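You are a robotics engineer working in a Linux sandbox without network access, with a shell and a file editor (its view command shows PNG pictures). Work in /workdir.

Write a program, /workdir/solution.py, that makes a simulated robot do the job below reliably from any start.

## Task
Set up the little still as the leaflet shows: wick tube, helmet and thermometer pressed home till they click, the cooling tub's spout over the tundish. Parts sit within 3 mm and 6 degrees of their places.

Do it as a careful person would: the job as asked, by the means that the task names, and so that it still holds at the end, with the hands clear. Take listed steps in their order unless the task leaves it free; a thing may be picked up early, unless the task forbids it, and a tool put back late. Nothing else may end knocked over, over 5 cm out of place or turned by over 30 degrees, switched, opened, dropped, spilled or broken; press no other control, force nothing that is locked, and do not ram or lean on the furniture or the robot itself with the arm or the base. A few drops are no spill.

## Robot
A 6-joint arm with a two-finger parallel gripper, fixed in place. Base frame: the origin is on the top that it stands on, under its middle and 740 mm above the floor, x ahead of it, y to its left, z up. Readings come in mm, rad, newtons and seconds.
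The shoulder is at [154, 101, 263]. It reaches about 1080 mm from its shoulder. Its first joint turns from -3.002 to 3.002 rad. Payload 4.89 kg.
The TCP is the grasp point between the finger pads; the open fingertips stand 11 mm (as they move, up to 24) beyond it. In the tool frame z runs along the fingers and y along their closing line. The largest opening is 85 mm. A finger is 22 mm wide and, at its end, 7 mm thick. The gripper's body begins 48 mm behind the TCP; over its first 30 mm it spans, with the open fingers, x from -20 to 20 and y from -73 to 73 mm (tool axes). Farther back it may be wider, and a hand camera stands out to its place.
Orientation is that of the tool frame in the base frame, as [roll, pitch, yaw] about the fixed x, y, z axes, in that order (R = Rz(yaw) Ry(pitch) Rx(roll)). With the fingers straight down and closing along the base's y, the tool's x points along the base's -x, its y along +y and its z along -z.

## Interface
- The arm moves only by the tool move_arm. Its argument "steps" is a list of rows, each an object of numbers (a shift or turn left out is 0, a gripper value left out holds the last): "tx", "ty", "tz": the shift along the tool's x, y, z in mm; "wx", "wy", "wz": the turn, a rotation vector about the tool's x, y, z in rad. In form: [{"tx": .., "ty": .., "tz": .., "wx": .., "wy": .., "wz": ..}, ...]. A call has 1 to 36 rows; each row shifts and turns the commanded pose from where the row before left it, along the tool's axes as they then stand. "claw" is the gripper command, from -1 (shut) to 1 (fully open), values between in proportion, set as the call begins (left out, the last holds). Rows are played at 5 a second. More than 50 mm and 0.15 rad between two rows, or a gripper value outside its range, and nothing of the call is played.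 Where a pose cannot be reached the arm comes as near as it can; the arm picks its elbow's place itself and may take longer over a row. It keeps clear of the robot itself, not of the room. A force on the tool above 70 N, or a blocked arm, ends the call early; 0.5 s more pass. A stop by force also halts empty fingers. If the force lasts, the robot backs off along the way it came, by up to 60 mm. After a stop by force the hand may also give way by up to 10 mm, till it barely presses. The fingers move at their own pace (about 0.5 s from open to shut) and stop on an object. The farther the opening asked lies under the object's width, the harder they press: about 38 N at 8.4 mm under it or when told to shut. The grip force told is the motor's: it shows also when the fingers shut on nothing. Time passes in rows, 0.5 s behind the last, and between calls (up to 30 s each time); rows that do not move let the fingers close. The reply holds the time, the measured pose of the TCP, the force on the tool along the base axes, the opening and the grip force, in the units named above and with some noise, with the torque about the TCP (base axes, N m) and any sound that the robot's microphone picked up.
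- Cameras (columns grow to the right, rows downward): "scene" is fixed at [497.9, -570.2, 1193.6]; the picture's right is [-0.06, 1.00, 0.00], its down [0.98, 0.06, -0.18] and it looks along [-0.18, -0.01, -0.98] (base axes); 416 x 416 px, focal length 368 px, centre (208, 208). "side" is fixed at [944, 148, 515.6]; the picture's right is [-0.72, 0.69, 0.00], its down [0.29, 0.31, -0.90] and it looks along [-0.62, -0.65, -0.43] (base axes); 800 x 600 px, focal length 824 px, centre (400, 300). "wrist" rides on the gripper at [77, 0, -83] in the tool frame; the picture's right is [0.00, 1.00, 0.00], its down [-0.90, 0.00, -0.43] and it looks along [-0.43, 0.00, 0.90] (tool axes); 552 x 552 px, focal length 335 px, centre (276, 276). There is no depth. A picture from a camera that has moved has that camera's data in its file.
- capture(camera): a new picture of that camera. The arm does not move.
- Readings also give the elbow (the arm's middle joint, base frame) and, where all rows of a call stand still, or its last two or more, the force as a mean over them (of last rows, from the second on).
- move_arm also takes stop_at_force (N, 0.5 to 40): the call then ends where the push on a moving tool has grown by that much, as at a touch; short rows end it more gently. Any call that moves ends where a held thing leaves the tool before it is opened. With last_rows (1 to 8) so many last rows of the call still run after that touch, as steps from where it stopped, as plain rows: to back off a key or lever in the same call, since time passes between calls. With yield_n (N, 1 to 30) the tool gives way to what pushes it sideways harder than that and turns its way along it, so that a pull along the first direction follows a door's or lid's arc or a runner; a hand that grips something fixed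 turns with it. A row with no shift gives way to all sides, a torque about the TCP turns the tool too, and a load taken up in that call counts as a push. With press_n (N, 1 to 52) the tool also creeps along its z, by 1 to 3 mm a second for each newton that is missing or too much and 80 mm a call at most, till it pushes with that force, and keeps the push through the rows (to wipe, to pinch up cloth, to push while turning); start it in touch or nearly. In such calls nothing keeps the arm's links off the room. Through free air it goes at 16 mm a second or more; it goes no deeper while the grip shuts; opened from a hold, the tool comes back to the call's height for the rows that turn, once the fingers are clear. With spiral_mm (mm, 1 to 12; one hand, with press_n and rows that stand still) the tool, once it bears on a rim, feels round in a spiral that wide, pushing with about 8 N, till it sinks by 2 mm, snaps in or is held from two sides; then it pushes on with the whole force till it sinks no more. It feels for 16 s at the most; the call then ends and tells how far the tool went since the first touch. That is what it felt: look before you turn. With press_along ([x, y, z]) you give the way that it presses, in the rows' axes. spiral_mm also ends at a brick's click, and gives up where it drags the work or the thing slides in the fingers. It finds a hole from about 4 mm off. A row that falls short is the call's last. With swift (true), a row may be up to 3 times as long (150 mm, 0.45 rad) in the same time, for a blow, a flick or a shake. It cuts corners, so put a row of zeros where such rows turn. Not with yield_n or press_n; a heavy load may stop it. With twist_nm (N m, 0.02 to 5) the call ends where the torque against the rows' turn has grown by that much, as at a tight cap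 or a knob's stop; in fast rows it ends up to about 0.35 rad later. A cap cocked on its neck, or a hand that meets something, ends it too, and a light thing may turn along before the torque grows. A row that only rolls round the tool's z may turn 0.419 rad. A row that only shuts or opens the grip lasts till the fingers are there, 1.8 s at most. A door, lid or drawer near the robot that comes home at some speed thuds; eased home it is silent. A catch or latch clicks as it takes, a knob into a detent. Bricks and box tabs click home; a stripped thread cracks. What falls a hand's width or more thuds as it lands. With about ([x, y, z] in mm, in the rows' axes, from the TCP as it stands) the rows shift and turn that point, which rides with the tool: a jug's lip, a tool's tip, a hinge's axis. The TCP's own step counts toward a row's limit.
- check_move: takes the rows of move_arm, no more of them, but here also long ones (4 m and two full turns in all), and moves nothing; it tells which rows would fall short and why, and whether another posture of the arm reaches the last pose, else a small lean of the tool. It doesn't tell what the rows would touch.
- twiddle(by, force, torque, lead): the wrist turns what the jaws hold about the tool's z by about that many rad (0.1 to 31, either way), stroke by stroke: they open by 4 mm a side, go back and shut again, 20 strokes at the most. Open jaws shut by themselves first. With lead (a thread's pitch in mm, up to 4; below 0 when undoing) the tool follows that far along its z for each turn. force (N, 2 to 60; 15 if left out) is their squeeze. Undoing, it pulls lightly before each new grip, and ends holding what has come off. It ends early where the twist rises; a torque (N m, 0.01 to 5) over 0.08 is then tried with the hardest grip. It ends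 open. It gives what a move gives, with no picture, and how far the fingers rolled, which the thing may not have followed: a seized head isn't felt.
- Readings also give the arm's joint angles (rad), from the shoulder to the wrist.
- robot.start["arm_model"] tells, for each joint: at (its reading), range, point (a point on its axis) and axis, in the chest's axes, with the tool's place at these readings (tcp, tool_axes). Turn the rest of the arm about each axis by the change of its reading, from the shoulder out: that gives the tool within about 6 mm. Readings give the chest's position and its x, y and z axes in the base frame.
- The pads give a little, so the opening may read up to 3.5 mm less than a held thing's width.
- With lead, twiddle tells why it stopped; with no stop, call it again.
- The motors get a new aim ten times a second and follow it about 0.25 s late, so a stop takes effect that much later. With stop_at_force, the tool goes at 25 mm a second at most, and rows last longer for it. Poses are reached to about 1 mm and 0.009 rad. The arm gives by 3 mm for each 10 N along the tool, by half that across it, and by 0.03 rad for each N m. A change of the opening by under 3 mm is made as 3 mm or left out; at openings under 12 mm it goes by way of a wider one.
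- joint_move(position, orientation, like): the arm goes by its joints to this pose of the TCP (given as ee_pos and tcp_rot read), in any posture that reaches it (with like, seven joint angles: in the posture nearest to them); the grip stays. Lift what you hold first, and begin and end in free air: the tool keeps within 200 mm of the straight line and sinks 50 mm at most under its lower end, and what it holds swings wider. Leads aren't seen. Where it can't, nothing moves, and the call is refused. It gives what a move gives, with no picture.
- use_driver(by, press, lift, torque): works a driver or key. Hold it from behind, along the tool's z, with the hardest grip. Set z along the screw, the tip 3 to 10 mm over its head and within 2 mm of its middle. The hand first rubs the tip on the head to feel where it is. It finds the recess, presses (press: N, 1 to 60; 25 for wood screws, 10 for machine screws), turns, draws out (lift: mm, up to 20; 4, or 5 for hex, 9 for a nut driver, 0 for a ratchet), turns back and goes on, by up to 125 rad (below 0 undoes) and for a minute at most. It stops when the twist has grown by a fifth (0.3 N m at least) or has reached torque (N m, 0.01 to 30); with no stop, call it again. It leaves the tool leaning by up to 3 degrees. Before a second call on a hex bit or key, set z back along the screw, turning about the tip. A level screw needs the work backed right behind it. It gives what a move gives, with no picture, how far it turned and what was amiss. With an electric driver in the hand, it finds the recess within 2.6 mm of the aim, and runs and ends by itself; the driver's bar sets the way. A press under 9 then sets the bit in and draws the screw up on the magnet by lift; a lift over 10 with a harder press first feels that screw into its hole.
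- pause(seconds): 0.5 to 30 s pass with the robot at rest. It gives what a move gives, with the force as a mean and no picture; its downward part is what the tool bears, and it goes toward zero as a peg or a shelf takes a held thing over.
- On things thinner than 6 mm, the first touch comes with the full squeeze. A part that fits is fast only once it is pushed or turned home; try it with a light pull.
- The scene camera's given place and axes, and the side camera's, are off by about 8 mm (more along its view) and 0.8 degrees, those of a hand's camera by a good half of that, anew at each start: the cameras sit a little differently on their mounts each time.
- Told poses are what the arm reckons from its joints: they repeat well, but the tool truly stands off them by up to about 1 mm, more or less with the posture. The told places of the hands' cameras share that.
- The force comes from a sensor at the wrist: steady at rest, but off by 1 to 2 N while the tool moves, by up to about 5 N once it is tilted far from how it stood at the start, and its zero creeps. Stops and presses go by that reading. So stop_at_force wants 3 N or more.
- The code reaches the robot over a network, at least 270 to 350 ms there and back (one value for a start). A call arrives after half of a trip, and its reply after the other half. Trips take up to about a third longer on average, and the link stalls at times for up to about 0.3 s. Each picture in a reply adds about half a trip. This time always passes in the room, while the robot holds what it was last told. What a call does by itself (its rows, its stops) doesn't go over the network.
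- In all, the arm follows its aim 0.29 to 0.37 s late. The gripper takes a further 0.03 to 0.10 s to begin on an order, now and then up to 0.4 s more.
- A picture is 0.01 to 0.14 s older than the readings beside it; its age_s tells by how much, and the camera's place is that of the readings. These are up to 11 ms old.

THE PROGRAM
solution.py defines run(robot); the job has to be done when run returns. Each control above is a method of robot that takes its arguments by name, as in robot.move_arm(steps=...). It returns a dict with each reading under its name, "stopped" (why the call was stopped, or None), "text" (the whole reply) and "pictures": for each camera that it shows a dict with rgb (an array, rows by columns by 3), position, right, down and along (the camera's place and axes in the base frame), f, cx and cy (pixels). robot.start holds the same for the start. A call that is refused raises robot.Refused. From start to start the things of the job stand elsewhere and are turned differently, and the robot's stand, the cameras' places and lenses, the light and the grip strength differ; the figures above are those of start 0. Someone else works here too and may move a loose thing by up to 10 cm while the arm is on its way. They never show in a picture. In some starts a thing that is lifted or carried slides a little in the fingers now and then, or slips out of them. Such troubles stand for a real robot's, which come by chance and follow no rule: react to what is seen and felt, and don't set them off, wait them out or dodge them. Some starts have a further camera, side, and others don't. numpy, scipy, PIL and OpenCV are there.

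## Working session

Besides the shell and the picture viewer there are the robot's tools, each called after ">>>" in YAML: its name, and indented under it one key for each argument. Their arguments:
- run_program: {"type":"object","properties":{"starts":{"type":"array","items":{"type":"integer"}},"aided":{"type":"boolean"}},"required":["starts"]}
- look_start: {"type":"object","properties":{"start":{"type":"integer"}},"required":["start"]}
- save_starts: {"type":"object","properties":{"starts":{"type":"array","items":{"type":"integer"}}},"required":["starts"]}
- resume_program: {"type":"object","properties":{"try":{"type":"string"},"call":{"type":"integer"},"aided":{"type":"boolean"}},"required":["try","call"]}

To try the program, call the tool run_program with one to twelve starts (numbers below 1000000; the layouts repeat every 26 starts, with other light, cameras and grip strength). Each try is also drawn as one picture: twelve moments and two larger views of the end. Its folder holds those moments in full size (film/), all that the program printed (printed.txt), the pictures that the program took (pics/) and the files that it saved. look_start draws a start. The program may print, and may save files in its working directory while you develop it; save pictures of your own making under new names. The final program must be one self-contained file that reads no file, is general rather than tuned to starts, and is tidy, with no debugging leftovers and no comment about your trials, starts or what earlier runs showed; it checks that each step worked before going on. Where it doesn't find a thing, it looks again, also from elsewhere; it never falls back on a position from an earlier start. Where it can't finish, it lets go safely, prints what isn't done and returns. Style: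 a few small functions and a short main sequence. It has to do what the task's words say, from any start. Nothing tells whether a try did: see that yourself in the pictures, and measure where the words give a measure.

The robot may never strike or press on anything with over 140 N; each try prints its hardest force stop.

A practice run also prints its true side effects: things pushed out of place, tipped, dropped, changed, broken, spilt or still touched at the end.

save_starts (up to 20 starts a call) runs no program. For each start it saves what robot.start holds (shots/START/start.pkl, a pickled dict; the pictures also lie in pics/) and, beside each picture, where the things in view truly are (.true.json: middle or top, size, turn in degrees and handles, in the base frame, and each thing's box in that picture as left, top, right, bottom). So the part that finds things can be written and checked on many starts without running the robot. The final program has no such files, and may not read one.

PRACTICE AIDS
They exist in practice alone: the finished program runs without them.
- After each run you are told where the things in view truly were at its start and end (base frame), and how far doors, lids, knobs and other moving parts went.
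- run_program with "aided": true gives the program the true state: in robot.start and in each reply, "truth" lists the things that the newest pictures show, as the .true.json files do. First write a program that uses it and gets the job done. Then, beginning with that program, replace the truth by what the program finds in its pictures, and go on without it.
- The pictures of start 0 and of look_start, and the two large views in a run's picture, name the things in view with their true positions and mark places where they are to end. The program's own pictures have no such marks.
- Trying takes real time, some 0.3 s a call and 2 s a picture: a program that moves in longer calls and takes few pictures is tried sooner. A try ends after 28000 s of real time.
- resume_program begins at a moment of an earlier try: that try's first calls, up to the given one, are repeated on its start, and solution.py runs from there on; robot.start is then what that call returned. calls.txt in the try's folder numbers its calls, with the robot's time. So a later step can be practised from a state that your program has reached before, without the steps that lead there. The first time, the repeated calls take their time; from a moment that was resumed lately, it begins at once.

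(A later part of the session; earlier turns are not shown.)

View /workdir/view/see.png

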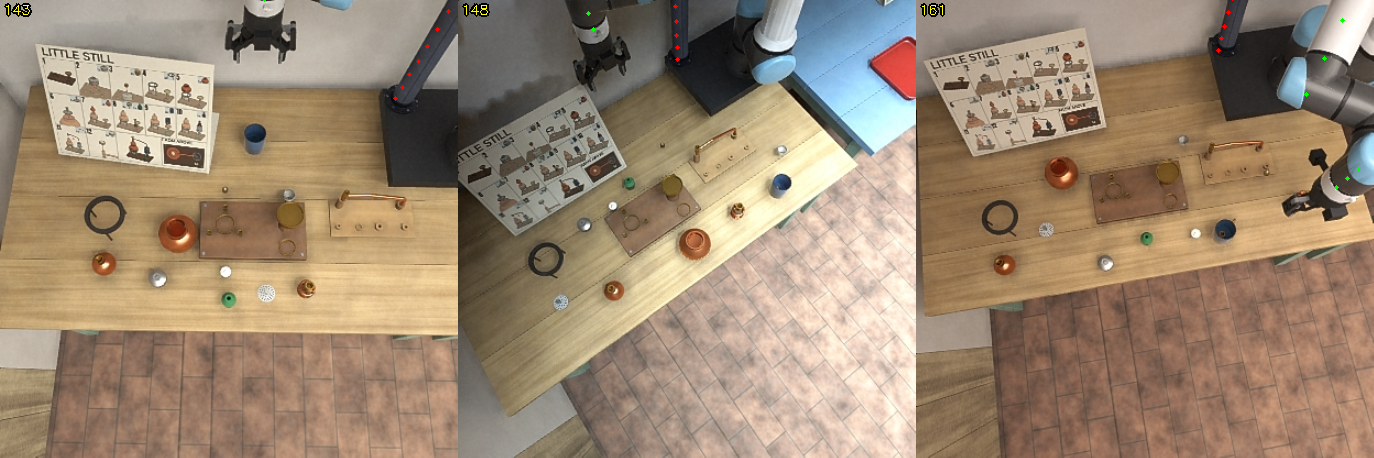

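```bash
cd /workdir && wc -l src/* && cat src/g_plan.py
```

```text
    93 src/a_head.py
   139 src/b_model.py
   207 src/c_parts.py
   222 src/d_view.py
   266 src/e_find.py
   107 src/f_arm.py
   312 src/g_plan.py
   171 src/h_move.py
   220 src/i_look.py
   348 src/j_job.py
  2085 total
# ---------------------------------------------------------------- choosing grasps and paths

PLAY = 13.0         # the jaws open this much wider than what they take
HOVER = 65.0        # the hand looks at a part from this far behind its grasp
ABOVE = 18.0        # a part is aimed from this far over the rim of its seat
MARGIN = 14.0       # kept from everything while under way
PUSH = 45.0         # a part that lies hemmed in is pushed this far
WORST = 40.0        # a way of handling a part that costs more than this is not tried
OVER_ALL = 420.0    # at this height the tool and its load clear everything on the table


@dataclass
class Plan:
    part: Thing
    cost: float
    width: float
    lift: float
    pick: np.ndarray    # the tool's pose as it takes the part
    drop: np.ndarray    # and as it lets it go


def load_balls(shape, pose):
    return np.c_[apply(pose, shape.cloud), np.zeros(len(shape.cloud))]


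def body_gaps(tool, opening, things):
    """The gaps round the hand, the arm and between camera and forearm; a negative one where the pose is out of reach."""
    joints = arm_joints(tool, 0.05)
    if joints is None:
        return np.array([-1.0])
    links = arm_balls(joints)
    to_forearm = np.linalg.norm(links[:8, :3] - (tool @ LENS)[:3, 3], axis=1) - links[:8, 3]
    return np.r_[gaps(placed(tool, hand_balls(round(opening))), things), gaps(links, things), to_forearm.min()]


def tightness(found):
    return np.sum(7 * np.exp(-found / 3)) if found.min() > 1 else np.inf


def slant(tools):
    return 4 * np.arccos(np.clip(-tools[..., 2, 2], -1, 1)) ** 2 + 6 * np.abs(tools[..., 2, 1])


def posture_cost(tool, start):
    """How awkward a tool pose is, coming from the joint angles `start`."""
    joints = arm_joints(tool)
    if joints is None:
        return np.inf
    margin = np.minimum(joints - JOINT_LOW, JOINT_HIGH - joints)
    return slant(tool) + np.sum(3 * np.exp(-margin / 0.1)) + 0.3 * abs(joints[5] - start[5])


def cheapest(options, bounds, extra, limit):
    """The option with the least bound + extra(option, what is left of the limit), and that sum."""
    best = None
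    for index in np.argsort(bounds):
        if bounds[index] >= limit:
            break
        cost = bounds[index] + extra(options[index], limit - bounds[index])
        if cost < limit:
            best, limit = options[index], cost
    return best, np.inf if best is None else limit


def access_cost(tool, width, things, lift, limit):
    """How tight it is to come to this pose along the fingers, to shut them, and to lift."""
    opening, worst = min(width + PLAY, WIDE), 0.0
    steps = [(backed(tool, distance), opening) for distance in (0, HOVER, 15, 35)]
    for pose, gap in steps + [(raised(tool, height), width) for height in (0, lift / 2, lift)]:
        worst = max(worst, tightness(body_gaps(pose, gap, things)))
        if worst >= limit:
            break
    return worst


def grasps(part):
    """Ways to hold a part: (the tool's pose in its frame, its width there, how loose that hold is)."""
    line = np.outer(np.linspace(-5, 5, 21), UP)
    for lean, depth, aside in itertools.product(np.radians(np.arange(0, 360, 15)), (10, 7, 5, 3, 1.5), (0, -3, 3, -6, 6)):
        tips = pitch(lean) @ frame((aside, 0, depth))
        across, _, beyond = apply(inverse(tips), line).T
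        covered = np.mean((np.abs(across) < 9) * np.clip(-beyond / 2.5, 0, 1))
        if covered > 0.45:
            looseness = 8 * (1 - covered) + 0.2 * (10 - depth) + 0.4 * abs(aside)
            for grip, width, drawback in part.grips:
                if lean == 0 or part.fold < ROUND or abs(grip[2, 1]) < 0.5:
                    yield backed(grip @ tips, fingertip(width)), width, looseness + drawback


def fits_in_hand(part, grasp, width):
    """Whether only the pads touch the part."""
    for pose, opening in ((grasp, width + 5), (backed(grasp, 12), width + PLAY), (backed(grasp, 30), width + PLAY)):
        balls = placed(pose, hand_balls(round(opening)))
        if np.min(part.shape.distance(balls[:, :3]) - balls[:, 3]) < 1.2:
            return False
    return True


def lift_height(part, things):
    """How far a part has to rise to come free, or as free as it can."""
    heights = np.arange(5, 60, 3)
    room = np.array([gaps(load_balls(part.shape, raised(part.pose, height)), things).min() for height in heights])
    closing_in = (np.maximum.accumulate(room) > np.maximum(room + 2, 4)).cumsum() > 0
    return heights[np.argmax(np.where(closing_in, 0, np.minimum(room, MARGIN)))]


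def over_table(tools, width):
    """Those of the tool poses that point no higher than level and keep the hand off the table."""
    corners = hand_corners(round(width)).reshape(-1, 3)
    return tools[(np.min(tools[:, 2, :3] @ corners.T, axis=1) + tools[:, 2, 3] > 1) & (tools[:, 2, 2] < 0.3)]


def best_tool(tools, width, things, lift, awkwardness, limit):
    """Of some tool poses, the one that is easiest to get to, and its cost."""
    tools = tools[slant(tools) < min(limit, slant(tools).min() + 3)]
    bounds = [awkwardness(tool) for tool in tools]
    return cheapest(tools, bounds, lambda tool, left: access_cost(tool, width, things, lift, left), limit)


def planner(part, things, awkwardness):
    """A function that gives the best way to take a part from where it lies to one of some goals, or None."""
    starts, lift = part.likenesses(part.pose), lift_height(part, things)
    holds = [(grasp, width, looseness, over_table(starts @ grasp, width)) for grasp, width, looseness in grasps(part)]

    @cache
    def best_pick(number):
        grasp, width, _, picks = holds[number]
        return best_tool(picks, width, things, lift, awkwardness, WORST) if fits_in_hand(part, grasp, width) else (None, np.inf)

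    def best_plan(goals, entry):
        options, best, patience = [], None, np.inf
        for number, (grasp, width, looseness, picks) in enumerate(holds):
            if len(picks) and len(drops := over_table(goals @ grasp, width)):
                options.append((looseness + slant(picks).min() + slant(drops).min(), number, width, looseness, drops))
        for bound, number, width, looseness, drops in sorted(options, key=lambda option: option[0]):
            limit = best.cost if best else WORST
            if bound < limit - 1.5 and patience > 0 and best_pick(number)[0] is not None:
                patience -= 1
                pick, taking = best_pick(number)
                drop, setting = best_tool(drops, width, things, entry + ABOVE, awkwardness, limit - looseness - taking)
                if drop is not None:
                    best = Plan(part, looseness + taking + setting, width, lift, pick, drop)
                    patience = min(patience, best.cost ** 2 / 2)
        return best

    return best_plan


def plan_move(part, things, awkwardness):
    """The best way to take a part to its seat, or None."""
    return planner(part, things, awkwardness)(part.likenesses(part.home), part.entry)


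def room_round(spots, things):
    """How far spots lie, seen from above, from all that stands higher than they do."""
    points = np.vstack([apply(thing.pose, thing.shape.cloud) for thing in things])
    return KDTree(points[points[:, 2] > spots[:, 2].max() + 1.5, :2]).query(spots[:, :2])[0]


def strain(spots):
    """How far spots lie outside of the arm's easy reach."""
    return np.maximum(np.abs(np.linalg.norm((spots - SHOULDER)[:, :2], axis=1) - 550) - 100, 0)


def roomiest(spots, part, things, count=3):
    """A few spots that lie apart, in easy reach, with much room round them and not far from the part or its seat."""
    rooms, chosen = room_round(spots, things) - part.shape.reach, []
    ways = sum(np.linalg.norm((spots - end)[:, :2], axis=1) for end in (part.middle, part.home[:3, 3]))
    for k in np.argsort(ways / 10 + strain(spots) / 4 - np.minimum(rooms, 80)):
        if rooms[k] > 15 and all(np.linalg.norm(spots[k] - spot) > 100 for spot in chosen):
            chosen.append(spots[k])
    return chosen[:count]


def ways_to_lie(part):
    """(how to set a part down, how it then comes to rest): less tipped than now, or as now if that is steady."""
    shape, tilt, ways = part.shape, tilt_of(part.pose), {}
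    for way in sorted(rests(shape), key=lambda way: way[2, :3] @ part.pose[2, :3]):
        if tilt_of(way) < tilt + 0.2 and sag(shape, -way[2, :3], 0.13)[1] < 0.6:
            ways[round(tilt_of(way) / 0.2)] = way, way
    toppling = []
    for lean in (0.6, 1.0, 1.7):
        down = first = apply(spin(heading(-part.pose[2, :3])), (np.sin(lean), 0, -np.cos(lean)))
        for _ in range(25):
            down = sag(shape, down, 0.1)[0]
        if max(lean, np.arccos(-down[2])) < tilt - 0.4:
            toppling.append((grounded(shape, first), grounded(shape, down)))
    return [*ways.values(), *toppling]


def plan_regrip(part, spots, things, awkwardness):
    """A way to lay a part on a free spot from which it can be taken better, or None."""
    found, turns, best_plan = [], np.radians(np.arange(0, 360, 60)), planner(part, things, awkwardness)
    for spot, turn, (way, rest) in itertools.product(roomiest(spots, part, things), turns, ways_to_lie(part)):
        place = frame(spot) @ spin(turn)
        if plan := best_plan(part.likenesses(place @ way), 0):
            onward = plan_move(replace(part, pose=place @ rest), things, awkwardness)
            found.append((plan.cost + 8 * (way is not rest) + (onward.cost if onward else WORST + 20 * tilt_of(rest)), plan))
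            if min(cost for cost, _ in found) < 20 + 3 * len(found) or len(found) == 16:
                break
    return min(found, key=lambda option: option[0], default=(0, None))[1]


def plan_clearing(part, loose, spots, things, awkwardness):
    """A way to move aside one of the loose parts that keep the hand from a part, or None."""
    def hinders(other):
        with_it, without = (access_cost(wanted.pick, wanted.width, near, wanted.lift, np.inf) for near in ([other], []))
        return with_it > without + 2

    fixed = [thing for thing in things if thing not in loose]
    wanted = planner(part, fixed, awkwardness)(part.likenesses(part.pose), 0)
    for other in filter(hinders, loose if wanted else ()):
        aside = [not hinders(replace(other, pose=frame(spot - other.middle * (1, 1, 0)) @ other.pose)) for spot in spots]
        if plan := plan_regrip(other, spots[aside], [thing for thing in (part, *things) if thing is not other], awkwardness):
            return plan
    return None


def pushes(part, things):
    """Ways to push a lying part: (the shut hand's first pose, its stroke, how poor the place is that it leads to)."""
    cloud, turns = load_balls(part.shape, part.pose), np.radians(np.arange(0, 360, 15))
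    foot = np.r_[apply(part.pose, part.shape.centroid)[:2], cloud[:, 2].min()]
    goals = foot + PUSH * np.c_[np.cos(turns), np.sin(turns), 0 * turns]
    drawbacks = strain(goals) / 20 + np.maximum(60 - room_round(goals + 2 * UP, things), 0)
    for (turn, drawback), aside in itertools.product(zip(turns, drawbacks), (0, -8, 8)):
        lane = frame(foot) @ spin(turn) @ frame((0, aside, 0))
        ahead, across, _ = apply(inverse(lane), cloud[:, :3]).T
        way, in_lane = lane[:3, 0], ahead[np.abs(across) < 12]
        rooms = [gaps(placed(frame(step * way + 3 * UP), cloud), things)[1:].min(initial=25) for step in np.linspace(0, PUSH, 10)]
        if foot[2] < 20 and len(in_lane) and min(rooms) > min(rooms[0], 2.5) - 0.5:
            for side, lean in itertools.product(np.radians(np.arange(0, 360, 30)), (0, 0.4, -0.4, 0.8, -0.8)):
                tips = lane @ frame((in_lane.min() - 14, 0, 3 + 8 * abs(lean))) @ spin(side) @ pitch(np.pi + lean)
                yield backed(tips, fingertip(0)), (PUSH + 6) * way, drawback + abs(aside) / 4


def plan_push(part, things, awkwardness):
    """The shut hand's first and last pose for pushing a part to where there is more room."""
    def crowding(push, _):
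        first, stroke, _ = push
        coming = (body_gaps(backed(first, distance), 0, [*things, part]) for distance in (0, 15, 35, HOVER))
        going = (body_gaps(frame(share * stroke + height * UP) @ first, 0, things)
                 for share, height in ((0.25, 0), (0.5, 0), (0.75, 0), (1, 0), (1, HOVER / 2), (1, HOVER)))
        return max(map(tightness, itertools.chain(coming, going)))

    options = list(pushes(part, things))
    push, _ = cheapest(options, [poor + awkwardness(first) for first, _, poor in options], crowding, 130)
    if push is None:
        raise Trouble("there is no way to take hold of it")
    return push[0], frame(push[1]) @ push[0]


def straight(start, goal):
    turn = turn_between(start, goal)
    return lambda s: frame(s * (goal[:3, 3] - start[:3, 3])) @ start @ frame(turn=s * turn)


def sweep(start, goal, detour):
    """The way that turns all joints evenly, but swings the arm aside by `detour` halfway."""
    first, last = arm_joints(start, 0.1), arm_joints(goal, 0.1)
    return lambda s: spin(detour * np.sin(np.pi * s)) @ arm_chain(first + s * (last - first))[0]


def through(poses):
    """The way through poses that are all turned alike."""
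    points = np.array([pose[:3, 3] for pose in poses])
    gone = np.r_[0, np.cumsum(np.linalg.norm(np.diff(points, axis=0), axis=1))]
    return lambda s: frame([np.interp(s * gone[-1], gone, axis) for axis in points.T] - points[0]) @ poses[0]


def strides(way, step):
    """How many steps of this length a way takes; turning counts by the sweep of the hand."""
    poses = [way(s) for s in np.linspace(0, 1, 9)]
    return int(8 * max(max(np.multiply(apart(a, b), (1, 320))) for a, b in zip(poses, poses[1:])) / step) + 1


def is_clear(way, room, need):
    shares = np.linspace(0, 1, strides(way, 18) + 1)
    return all(room(way(s)) >= need for s in np.random.default_rng(0).permutation(shares))


def stairs(pose, room):
    """Paths that lead up from a pose, round whatever is in the way, and end with room to move off."""
    moves = np.array([move for move in itertools.product((-1, 0, 1), (-1, 0, 1), (0, 1)) if any(move)])
    queue, seen, highest = [(0, 0, -np.inf, [(0, 0, 0)])], {}, []
    while queue and len(seen) < 1200 and not (highest and highest[-1][2] + pose[2, 3] > OVER_ALL):
        _, cost, need, path = heapq.heappop(queue)
        if path[-1] in seen:
            continue
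        gap = seen[path[-1]] = room(frame(path[-1]) @ pose)
        if gap >= MARGIN and (not highest or path[-1][2] > highest[-1][2]):
            highest = path
        if gap >= need:
            step, need = (6, min(gap - 0.2, 4)) if gap < MARGIN else (18, MARGIN)
            for move in step * moves:
                onward = cost + np.linalg.norm(move) * (1 + 20 * np.exp(-max(gap, 0) / 4))
                heapq.heappush(queue, (onward - 2 * (path[-1][2] + move[2]), onward, need, path + [tuple(path[-1] + move)]))
    poses = [frame(shift) @ pose for shift in highest]
    return [poses[:k + 1] for k, shift in enumerate(highest) if seen[shift] >= MARGIN]


def find_route(start, goal, room):
    """The lowest of the ways up, across and down along which `room(tool)` stays wide enough."""
    if apart(start, goal)[1] < 0.3 and is_clear(straight(start, goal), room, np.clip(room(start) - 2, 4, MARGIN)):
        return [straight(start, goal)]
    pairs = sorted(itertools.product(stairs(start, room), stairs(goal, room)), key=lambda pair: pair[0][-1][2, 3] + pair[1][-1][2, 3])
    for (detour, extra), (up, down) in itertools.product(((0, 9), (0, -1), (0.4, -1), (-0.4, -1)), pairs):
        across = sweep(up[-1], down[-1], detour)
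        if is_clear(across, room, MARGIN + extra):
            return [through(up), across, through(down[::-1])]
    return None
```

```bash
cd /workdir && cat src/j_job.py
```

```text
# ---------------------------------------------------------------- putting the still together

FIRM, HARD = 9.0, 52.0      # pushes, in newtons, that bed a part down and that make any catch take


def take(arm, plan):
    """Goes to a part, making sure up to the last that it is there, grips it and lifts it."""
    arm.plan, part = plan, plan.part
    planned, grasp, views = part.pose, inverse(part.pose) @ plan.pick, []
    arm.approach(plan.pick, plan.width + PLAY)
    for distance in (HOVER, 0):
        views.append(arm.look())
        if lose_moved(arm, views[-1:], part.middle):
            raise Trouble("something has been moved")
        locate(part, views, arm.others(part))
        pick = part.nearest(part.pose, planned) @ grasp
        if max(np.divide(apart(pick, plan.pick), (6, 0.2))) > 1:
            raise Trouble("it has moved")
        arm.settle(backed(pick, distance))
        if distance and arm.feel(pick, 6, 5):
            raise Trouble("something is in the fingers' way")
    arm.grip(part, plan.width)
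    with suppress(Trouble):
        locate(part, [arm.look()], arm.others(part), gripped=True)
    arm.in_hand = inverse(arm.tool) @ part.pose
    arm.shift(UP * plan.lift)


def check_hold(arm, view):
    """Measures how the load has slid or swung between the pads, if it shows well enough."""
    part, tool = arm.load, arm.tool
    across, closing, along = tool[:3, :3].T
    down, pads = unit(closing * closing[2] - UP), apply(tool, (0, 0, fingertip(arm.opening) - 8))
    turns = [0.03 * np.r_[np.cross(axis, part.middle - pads), axis] for axis in (closing, across, along)]
    freedoms = np.array([np.r_[way, 0, 0, 0] for way in (down, np.cross(down, closing), closing)] + turns)

    def merit(pose):
        distance, angle = apart(pose, part.pose)
        return agreement(part.shape, pose, [view], [])[0] * (1 - min(0.035 * distance, 0.2) - min(2.5 * angle, 0.2))

    best = fit(part.shape, part.pose, [view], freedoms[:3], count=500, hold=(30, 30, 200))
    for widest in (15, 90):
        guesses = [nudged(part.pose, np.r_[slide * down, swing * closing], pads)
                   for slide in range(0, 19, 2) for swing in np.radians(np.arange(-widest, widest + 1, 5))]
        fits = [fit(part.shape, pose, [view], freedoms, count=500, hold=(10, 400, 200, 30, 100, 100))
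                for pose in [part.pose, *sorted(guesses, key=merit)[-4:]]]
        best = max(best, *fits, key=merit)
        if merit(best) > 0.2:
            break
    if merit(best) > 0.14:
        part.pose, arm.in_hand = best, inverse(tool) @ best


def arm_error(arm, view, board):
    """The shift by which the board shows off its place: the arm's own error in this posture."""
    return fit(board.shape, board.pose, [view], ON_TABLE[:2], arm.others(board), count=900, hold=10) @ inverse(board.pose)


def sighted(arm, thing, mouth, radius, views, error=np.eye(4)):
    """A copy of a thing, shifted so that the portion round its mouth suits the views."""
    portion = thing.shape.portion(lambda points: np.linalg.norm(points - mouth, axis=1) < radius)
    return replace(thing, pose=fit(portion, error @ thing.pose, views, ON_TABLE[:2], arm.others(thing), count=400, hold=20))


def aim(arm, part, board):
    """From over the seat, finds the tool's pose that puts the load into it."""
    view = arm.look()
    check_hold(arm, view)
    base = sighted(arm, part.base, part.seat + UP * part.entry, 22 + part.shape.half[1], [view], arm_error(arm, view, board))
    return part.nearest(replace(part, base=base).home, part.pose) @ inverse(arm.in_hand)


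def lower(arm, part, drop):
    """Feels the load down into its seat, down a chamfer or round a spiral if need be; tells whether it is in."""
    arm.settle(raised(drop, part.entry + 4), 0.2)
    if not arm.feel(raised(drop, -15), 7, 2):
        raise Trouble("there is nothing where its seat should be")
    for feeling in ({}, {"spiral_mm": 4}):
        if arm.tool[2, 3] - drop[2, 3] > part.slack:
            arm.play([np.eye(4)] * 9, press_n=12, press_along=[float(-z) for z in arm.tool[2, :3]], **feeling)
    return arm.tool[2, 3] - drop[2, 3] <= part.slack


def press(arm, unloaded, force):
    """Pushes straight down, harder and harder, up to a force or a click."""
    for _ in range(14):
        push = arm.force - unloaded
        if arm.clicked or push[2] > force:
            break
        arm.shift((*0.08 * push[:2], -2.2))


def ease(arm, unloaded):
    """Gives way till the hand hardly presses any more."""
    for _ in range(5):
        push = arm.force - unloaded
        if push[2] < 6 and np.linalg.norm(push[:2]) < 2.5:
            break
        arm.shift((*0.1 * push[:2], 0.15 * max(push[2] - 2, 0)))


def seat(arm, part, drop):
    """Lowers the load and presses it home; tells whether it is in."""
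    unloaded = arm.force
    entered = lower(arm, part, drop)
    if entered:
        press(arm, unloaded, HARD if part.clicks else FIRM)
        ease(arm, unloaded)
        drift = (arm.tool - drop)[:3, 3] * (1, 1, 0)
        if 0.4 < np.linalg.norm(drift) < 2:
            arm.shift(-drift)
    ease(arm, unloaded)
    return arm.clicked or (entered and (not part.clicks or arm.tool[2, 3] - drop[2, 3] < part.slack / 2))


def put(arm, part, drop, board):
    """Carries the load to its seat and leaves it there, pressed home if it is to click."""
    height = part.entry + ABOVE
    for _ in range(4):
        arm.travel(raised(drop, height), 1)
        planned, drop = drop, aim(arm, part, board)
        if max(np.divide(apart(drop, planned), (12, 0.15))) > 1:
            tools = part.likenesses(part.home) @ inverse(arm.in_hand)
            drop, _ = best_tool(tools, arm.opening, arm.others(part), height, arm.awkwardness, WORST)
            if drop is None:
                raise Trouble("it has swung too far in the fingers")
        elif seat(arm, part, drop):
            part.pose = drop @ arm.in_hand
            arm.release()
            return
        else:
            arm.shift(UP * (drop[2, 3] + height - arm.tool[2, 3]))
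    raise Trouble("it does not go into its seat")


def push_home(arm, part):
    """Presses on a part's top with the shut fingertips."""
    top = apply(part.pose, part.crown)
    tools = [frame(top) @ spin(turn) @ pitch(np.pi) @ frame((0, 0, -fingertip(0))) for turn in np.radians(np.arange(0, 360, 15))]
    tool, _ = best_tool(np.array(tools), 0, arm.others(part), 25, arm.awkwardness, WORST)
    if tool is None:
        raise Trouble("there is no way to press on it")
    arm.jaws(0)
    arm.travel(raised(tool, 25), 0.3)
    unloaded = arm.force
    if arm.feel(raised(tool, -5), 7, 2):
        press(arm, unloaded, HARD)
        ease(arm, unloaded)
    arm.shift(UP * HOVER)
    arm.jaws(WIDE)


def misfit(arm, part, board, views=()):
    """Looks at a part in its seat from two sides; tells how far off it is, in shares of what is allowed."""
    others, home = arm.others(part), part.nearest(part.home, part.pose)
    with suppress(Trouble):
        views = arm.look_round(apply(home, part.shape.middle), 140 + part.shape.reach, 2, part, views)
    for view in views:
        view.told = inverse(arm_error(arm, view, board)) @ view.told
    upright = turned(part.shape, home, views, others)
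    leaning = [upright @ spin(turn) @ pitch(0.07) @ spin(-turn) for turn in np.radians(np.arange(0, 360, 60))]
    fits = [fit(part.shape, pose, views, TWISTS, others, (4, 3, 3, 2, 2, 1.5, 1.5, 1, 1, 1), 500, (3, 3, 3, 0.3, 0.3, 3))
            for pose in [upright, *leaning]]
    scores = [agreement(part.shape, pose, views, others)[0] - 0.04 * (pose is not fits[0]) for pose in fits]
    if max(scores) < 0.2:
        return np.inf, views
    part.pose = fits[np.argmax(scores)]
    home = part.nearest(part.home, part.pose)
    x, y, z = apply(part.pose - home, [part.shape.middle, part.crown]).T
    return max(*np.hypot(x, y) / 3, z[0] / 3, apart(part.pose, home)[1] / 0.07), views


def note_seated(arm, part, views):
    """Notes a seated part as upright and at its seat's height, with its mouth where the views show it."""
    x, y, _ = apply(part.pose, part.crown)
    part.pose = frame((x, y, part.home[2, 3])) @ spin(heading(part.pose[:3, 0]))
    part.pose = sighted(arm, part, part.crown, 12 + 1.2 * part.shape.half[1], views).pose
    part.seated = True


def recheck(arm, parts, board):
    """Looks again at the seated parts that are on top, and notes any that has been knocked out of place."""
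    for number, part in reversed(list(enumerate(parts))):
        if part.seated and not part.clicks and not any(
                other.seated and (other.bridges_to is part or np.linalg.norm((other.pose - part.pose)[:2, 3]) < 10)
                for other in parts[number + 1:]):
            noted = part.pose
            off, views = misfit(arm, part, board)
            if views and off > (1.4 if part.shape.reach > 35 else 3):
                print(f"{part.name}: it has been knocked out of place")
                part.seated = False
            else:
                part.pose = noted


def is_near_home(part):
    return not part.clicks and np.linalg.norm(part.middle - apply(part.home, part.shape.middle)) < 12


def leans(part):
    """Whether a part that doesn't latch stands in its seat, but aslant."""
    x, y, z = (part.pose - part.home)[:3, 3]
    return not part.clicks and np.hypot(x, y) < 6 and z < 3 and tilt_of(part.pose) > 0.02


def straighten(arm, part, board):
    """Shuts the jaws on a leaning part just where it belongs, which sets it straight in its play."""
    lean, upright = unit(part.pose[:3, 2] * (1, 1, 0)), replace(part, pose=part.nearest(part.home, part.pose))

    def awkwardness(tool):
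        return arm.awkwardness(tool) + 12 * (part.fold == ROUND) * (1 - abs(tool[:3, 1] @ lean))

    plan = planner(upright, arm.others(part), awkwardness)(part.likenesses(upright.pose), 0)
    if plan:
        arm.approach(plan.pick, plan.width + 2 * PLAY)
        if not arm.feel(arm_error(arm, arm.look(), board) @ plan.pick, 6, 5):
            arm.jaws(0)
            arm.jaws(plan.width + PLAY)
        arm.release()


def sits_right(arm, part, board, views=()):
    """Notes a part as seated if it has clicked, or if it shows in its place, set straight first if need be."""
    off, views = misfit(arm, part, board, views)
    for allowed in (0.75, 0.9, 1, 1):
        if off > allowed and leans(part):
            straighten(arm, part, board)
            off, views = misfit(arm, part, board)
    part.seated = False
    if arm.clicked if part.clicks else off < 1 + 0.05 * part.tries:
        note_seated(arm, part, views)
    return part.seated


def set_down(arm, drop):
    """Puts the load down gently, the tool at about this pose, and lets go of it."""
    arm.travel(raised(drop, next((height for height in (10, 20, 35) if arm.room(raised(drop, height)) > 3), 60)))
    arm.feel(raised(drop, -15), 6, 2)
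    arm.release()


def push_free(arm, part):
    """Pushes a part that can't be taken where it lies to where there is more room."""
    first, last = plan_push(part, arm.others(part), arm.awkwardness)
    arm.shunned.append(first)
    arm.approach(first, 0)
    if not arm.feel(first, 6, 5):
        arm.feel(last, 6)
        part.lose()
    arm.shift(UP * HOVER)


def rearrange(arm, part, board, spots):
    """Makes a part easier to take: lays it elsewhere, moves a neighbour aside, or pushes it free."""
    things, neighbours = arm.others(part), [other for other in arm.loose if other is not part and not arm.missing]
    plan = (plan_regrip(part, spots, things, arm.awkwardness)
            or plan_clearing(part, neighbours, spots, things, arm.awkwardness))
    if plan is None:
        push_free(arm, part)
    else:
        take(arm, plan)
        set_down(arm, plan.drop)
        if plan.part is not part:
            study(arm, plan.part, board)


def move_home(arm, plan, board):
    """Takes a part to its seat and makes sure that it sits right."""
    take(arm, plan)
    put(arm, plan.part, plan.drop, board)
    if plan.part.clicks and not arm.clicked:
        push_home(arm, plan.part)
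    if not sits_right(arm, plan.part, board, [arm.look()]):
        raise Trouble("it does not sit right")


def let_go(arm):
    """Frees the hand after a mishap; a loose load goes back to where it was taken from."""
    with suppress(Trouble):
        if arm.load and not arm.clicked:
            set_down(arm, arm.plan.pick)
            return
    with suppress(Trouble):
        if arm.load:
            arm.feel(raised(arm.tool, -arm.tool[2, 3]), 6)
        arm.release()


def install(arm, part, board, spots):
    """One try at putting a part in its place, or at making that possible; tells whether it went well."""
    arm.plan, arm.heard = None, ""
    try:
        if is_near_home(part) and sits_right(arm, part, board):
            return True
        if plan := plan_move(part, arm.others(part), arm.awkwardness):
            move_home(arm, plan, board)
        else:
            rearrange(arm, part, board, spots)
        return True
    except Trouble as trouble:
        print(f"{part.name}: {trouble}")
        arm.shunned += [arm.plan.pick, arm.plan.drop] if arm.plan else []
        let_go(arm)
        if part.clicks and arm.clicked and part.pose is not None:
            note_seated(arm, part, [])
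        return part.seated


def take_stock(arm, part, parts, board):
    """Finds out how things lie after a mishap with a part."""
    if part.pose is not None:
        from_above(arm, find_nearby, part)
    for other in parts:
        search(arm, other, board)
    recheck(arm, parts, board)


def assemble(arm, parts, board):
    """Puts the parts in their places in turn, trying again after a mishap."""
    places = [part.middle * (1, 1, 0) for part in parts if part.pose is not None] + [board.pose[:3, 3]]
    spots = np.array([a + share * (b - a) for a, b in itertools.permutations(places, 2) for share in (0, 0.25, 0.5)])
    while part := next((part for part in parts if not part.seated), None):
        if part.tries == 12:
            raise Trouble(f"the {part.name} could not be put in place")
        if part.tries or part.pose is None or tilt_of(part.pose) > 0.1:
            study(arm, part, board)
        if part.pose is None or not install(arm, part, board, spots):
            take_stock(arm, part, parts, board)
        elif part.seated:
            print(f"{part.name}: in place")
        part.tries += 1
        if all(part.seated for part in parts):
            recheck(arm, parts, board)


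def run(robot):
    board, rack = Thing("base board", board_shape(), top=16, seated=True), Thing("rack", rack_shape(), top=8, holder=True)
    leaflet, wall = Thing("leaflet", leaflet_shape(), printed=True), Thing("wall", wall_shape())
    parts = still_parts(board)
    arm = Arm(robot, [*parts, board, rack, leaflet, wall, Thing("stand", stand_shape(), pose=np.eye(4))])
    try:
        find_everything(arm, board, rack, leaflet, wall, parts)
        assemble(arm, parts, board)
        if not sits_right(arm, next(part for part in parts if part.bridges_to), board):
            raise Trouble("the swan neck does not stay straight")
    except Trouble as trouble:
        print(f"Stopped, as {trouble}. Not done: {', '.join(part.name for part in parts if not part.seated)}.")
    arm.rise_to(OVER_ALL)
```

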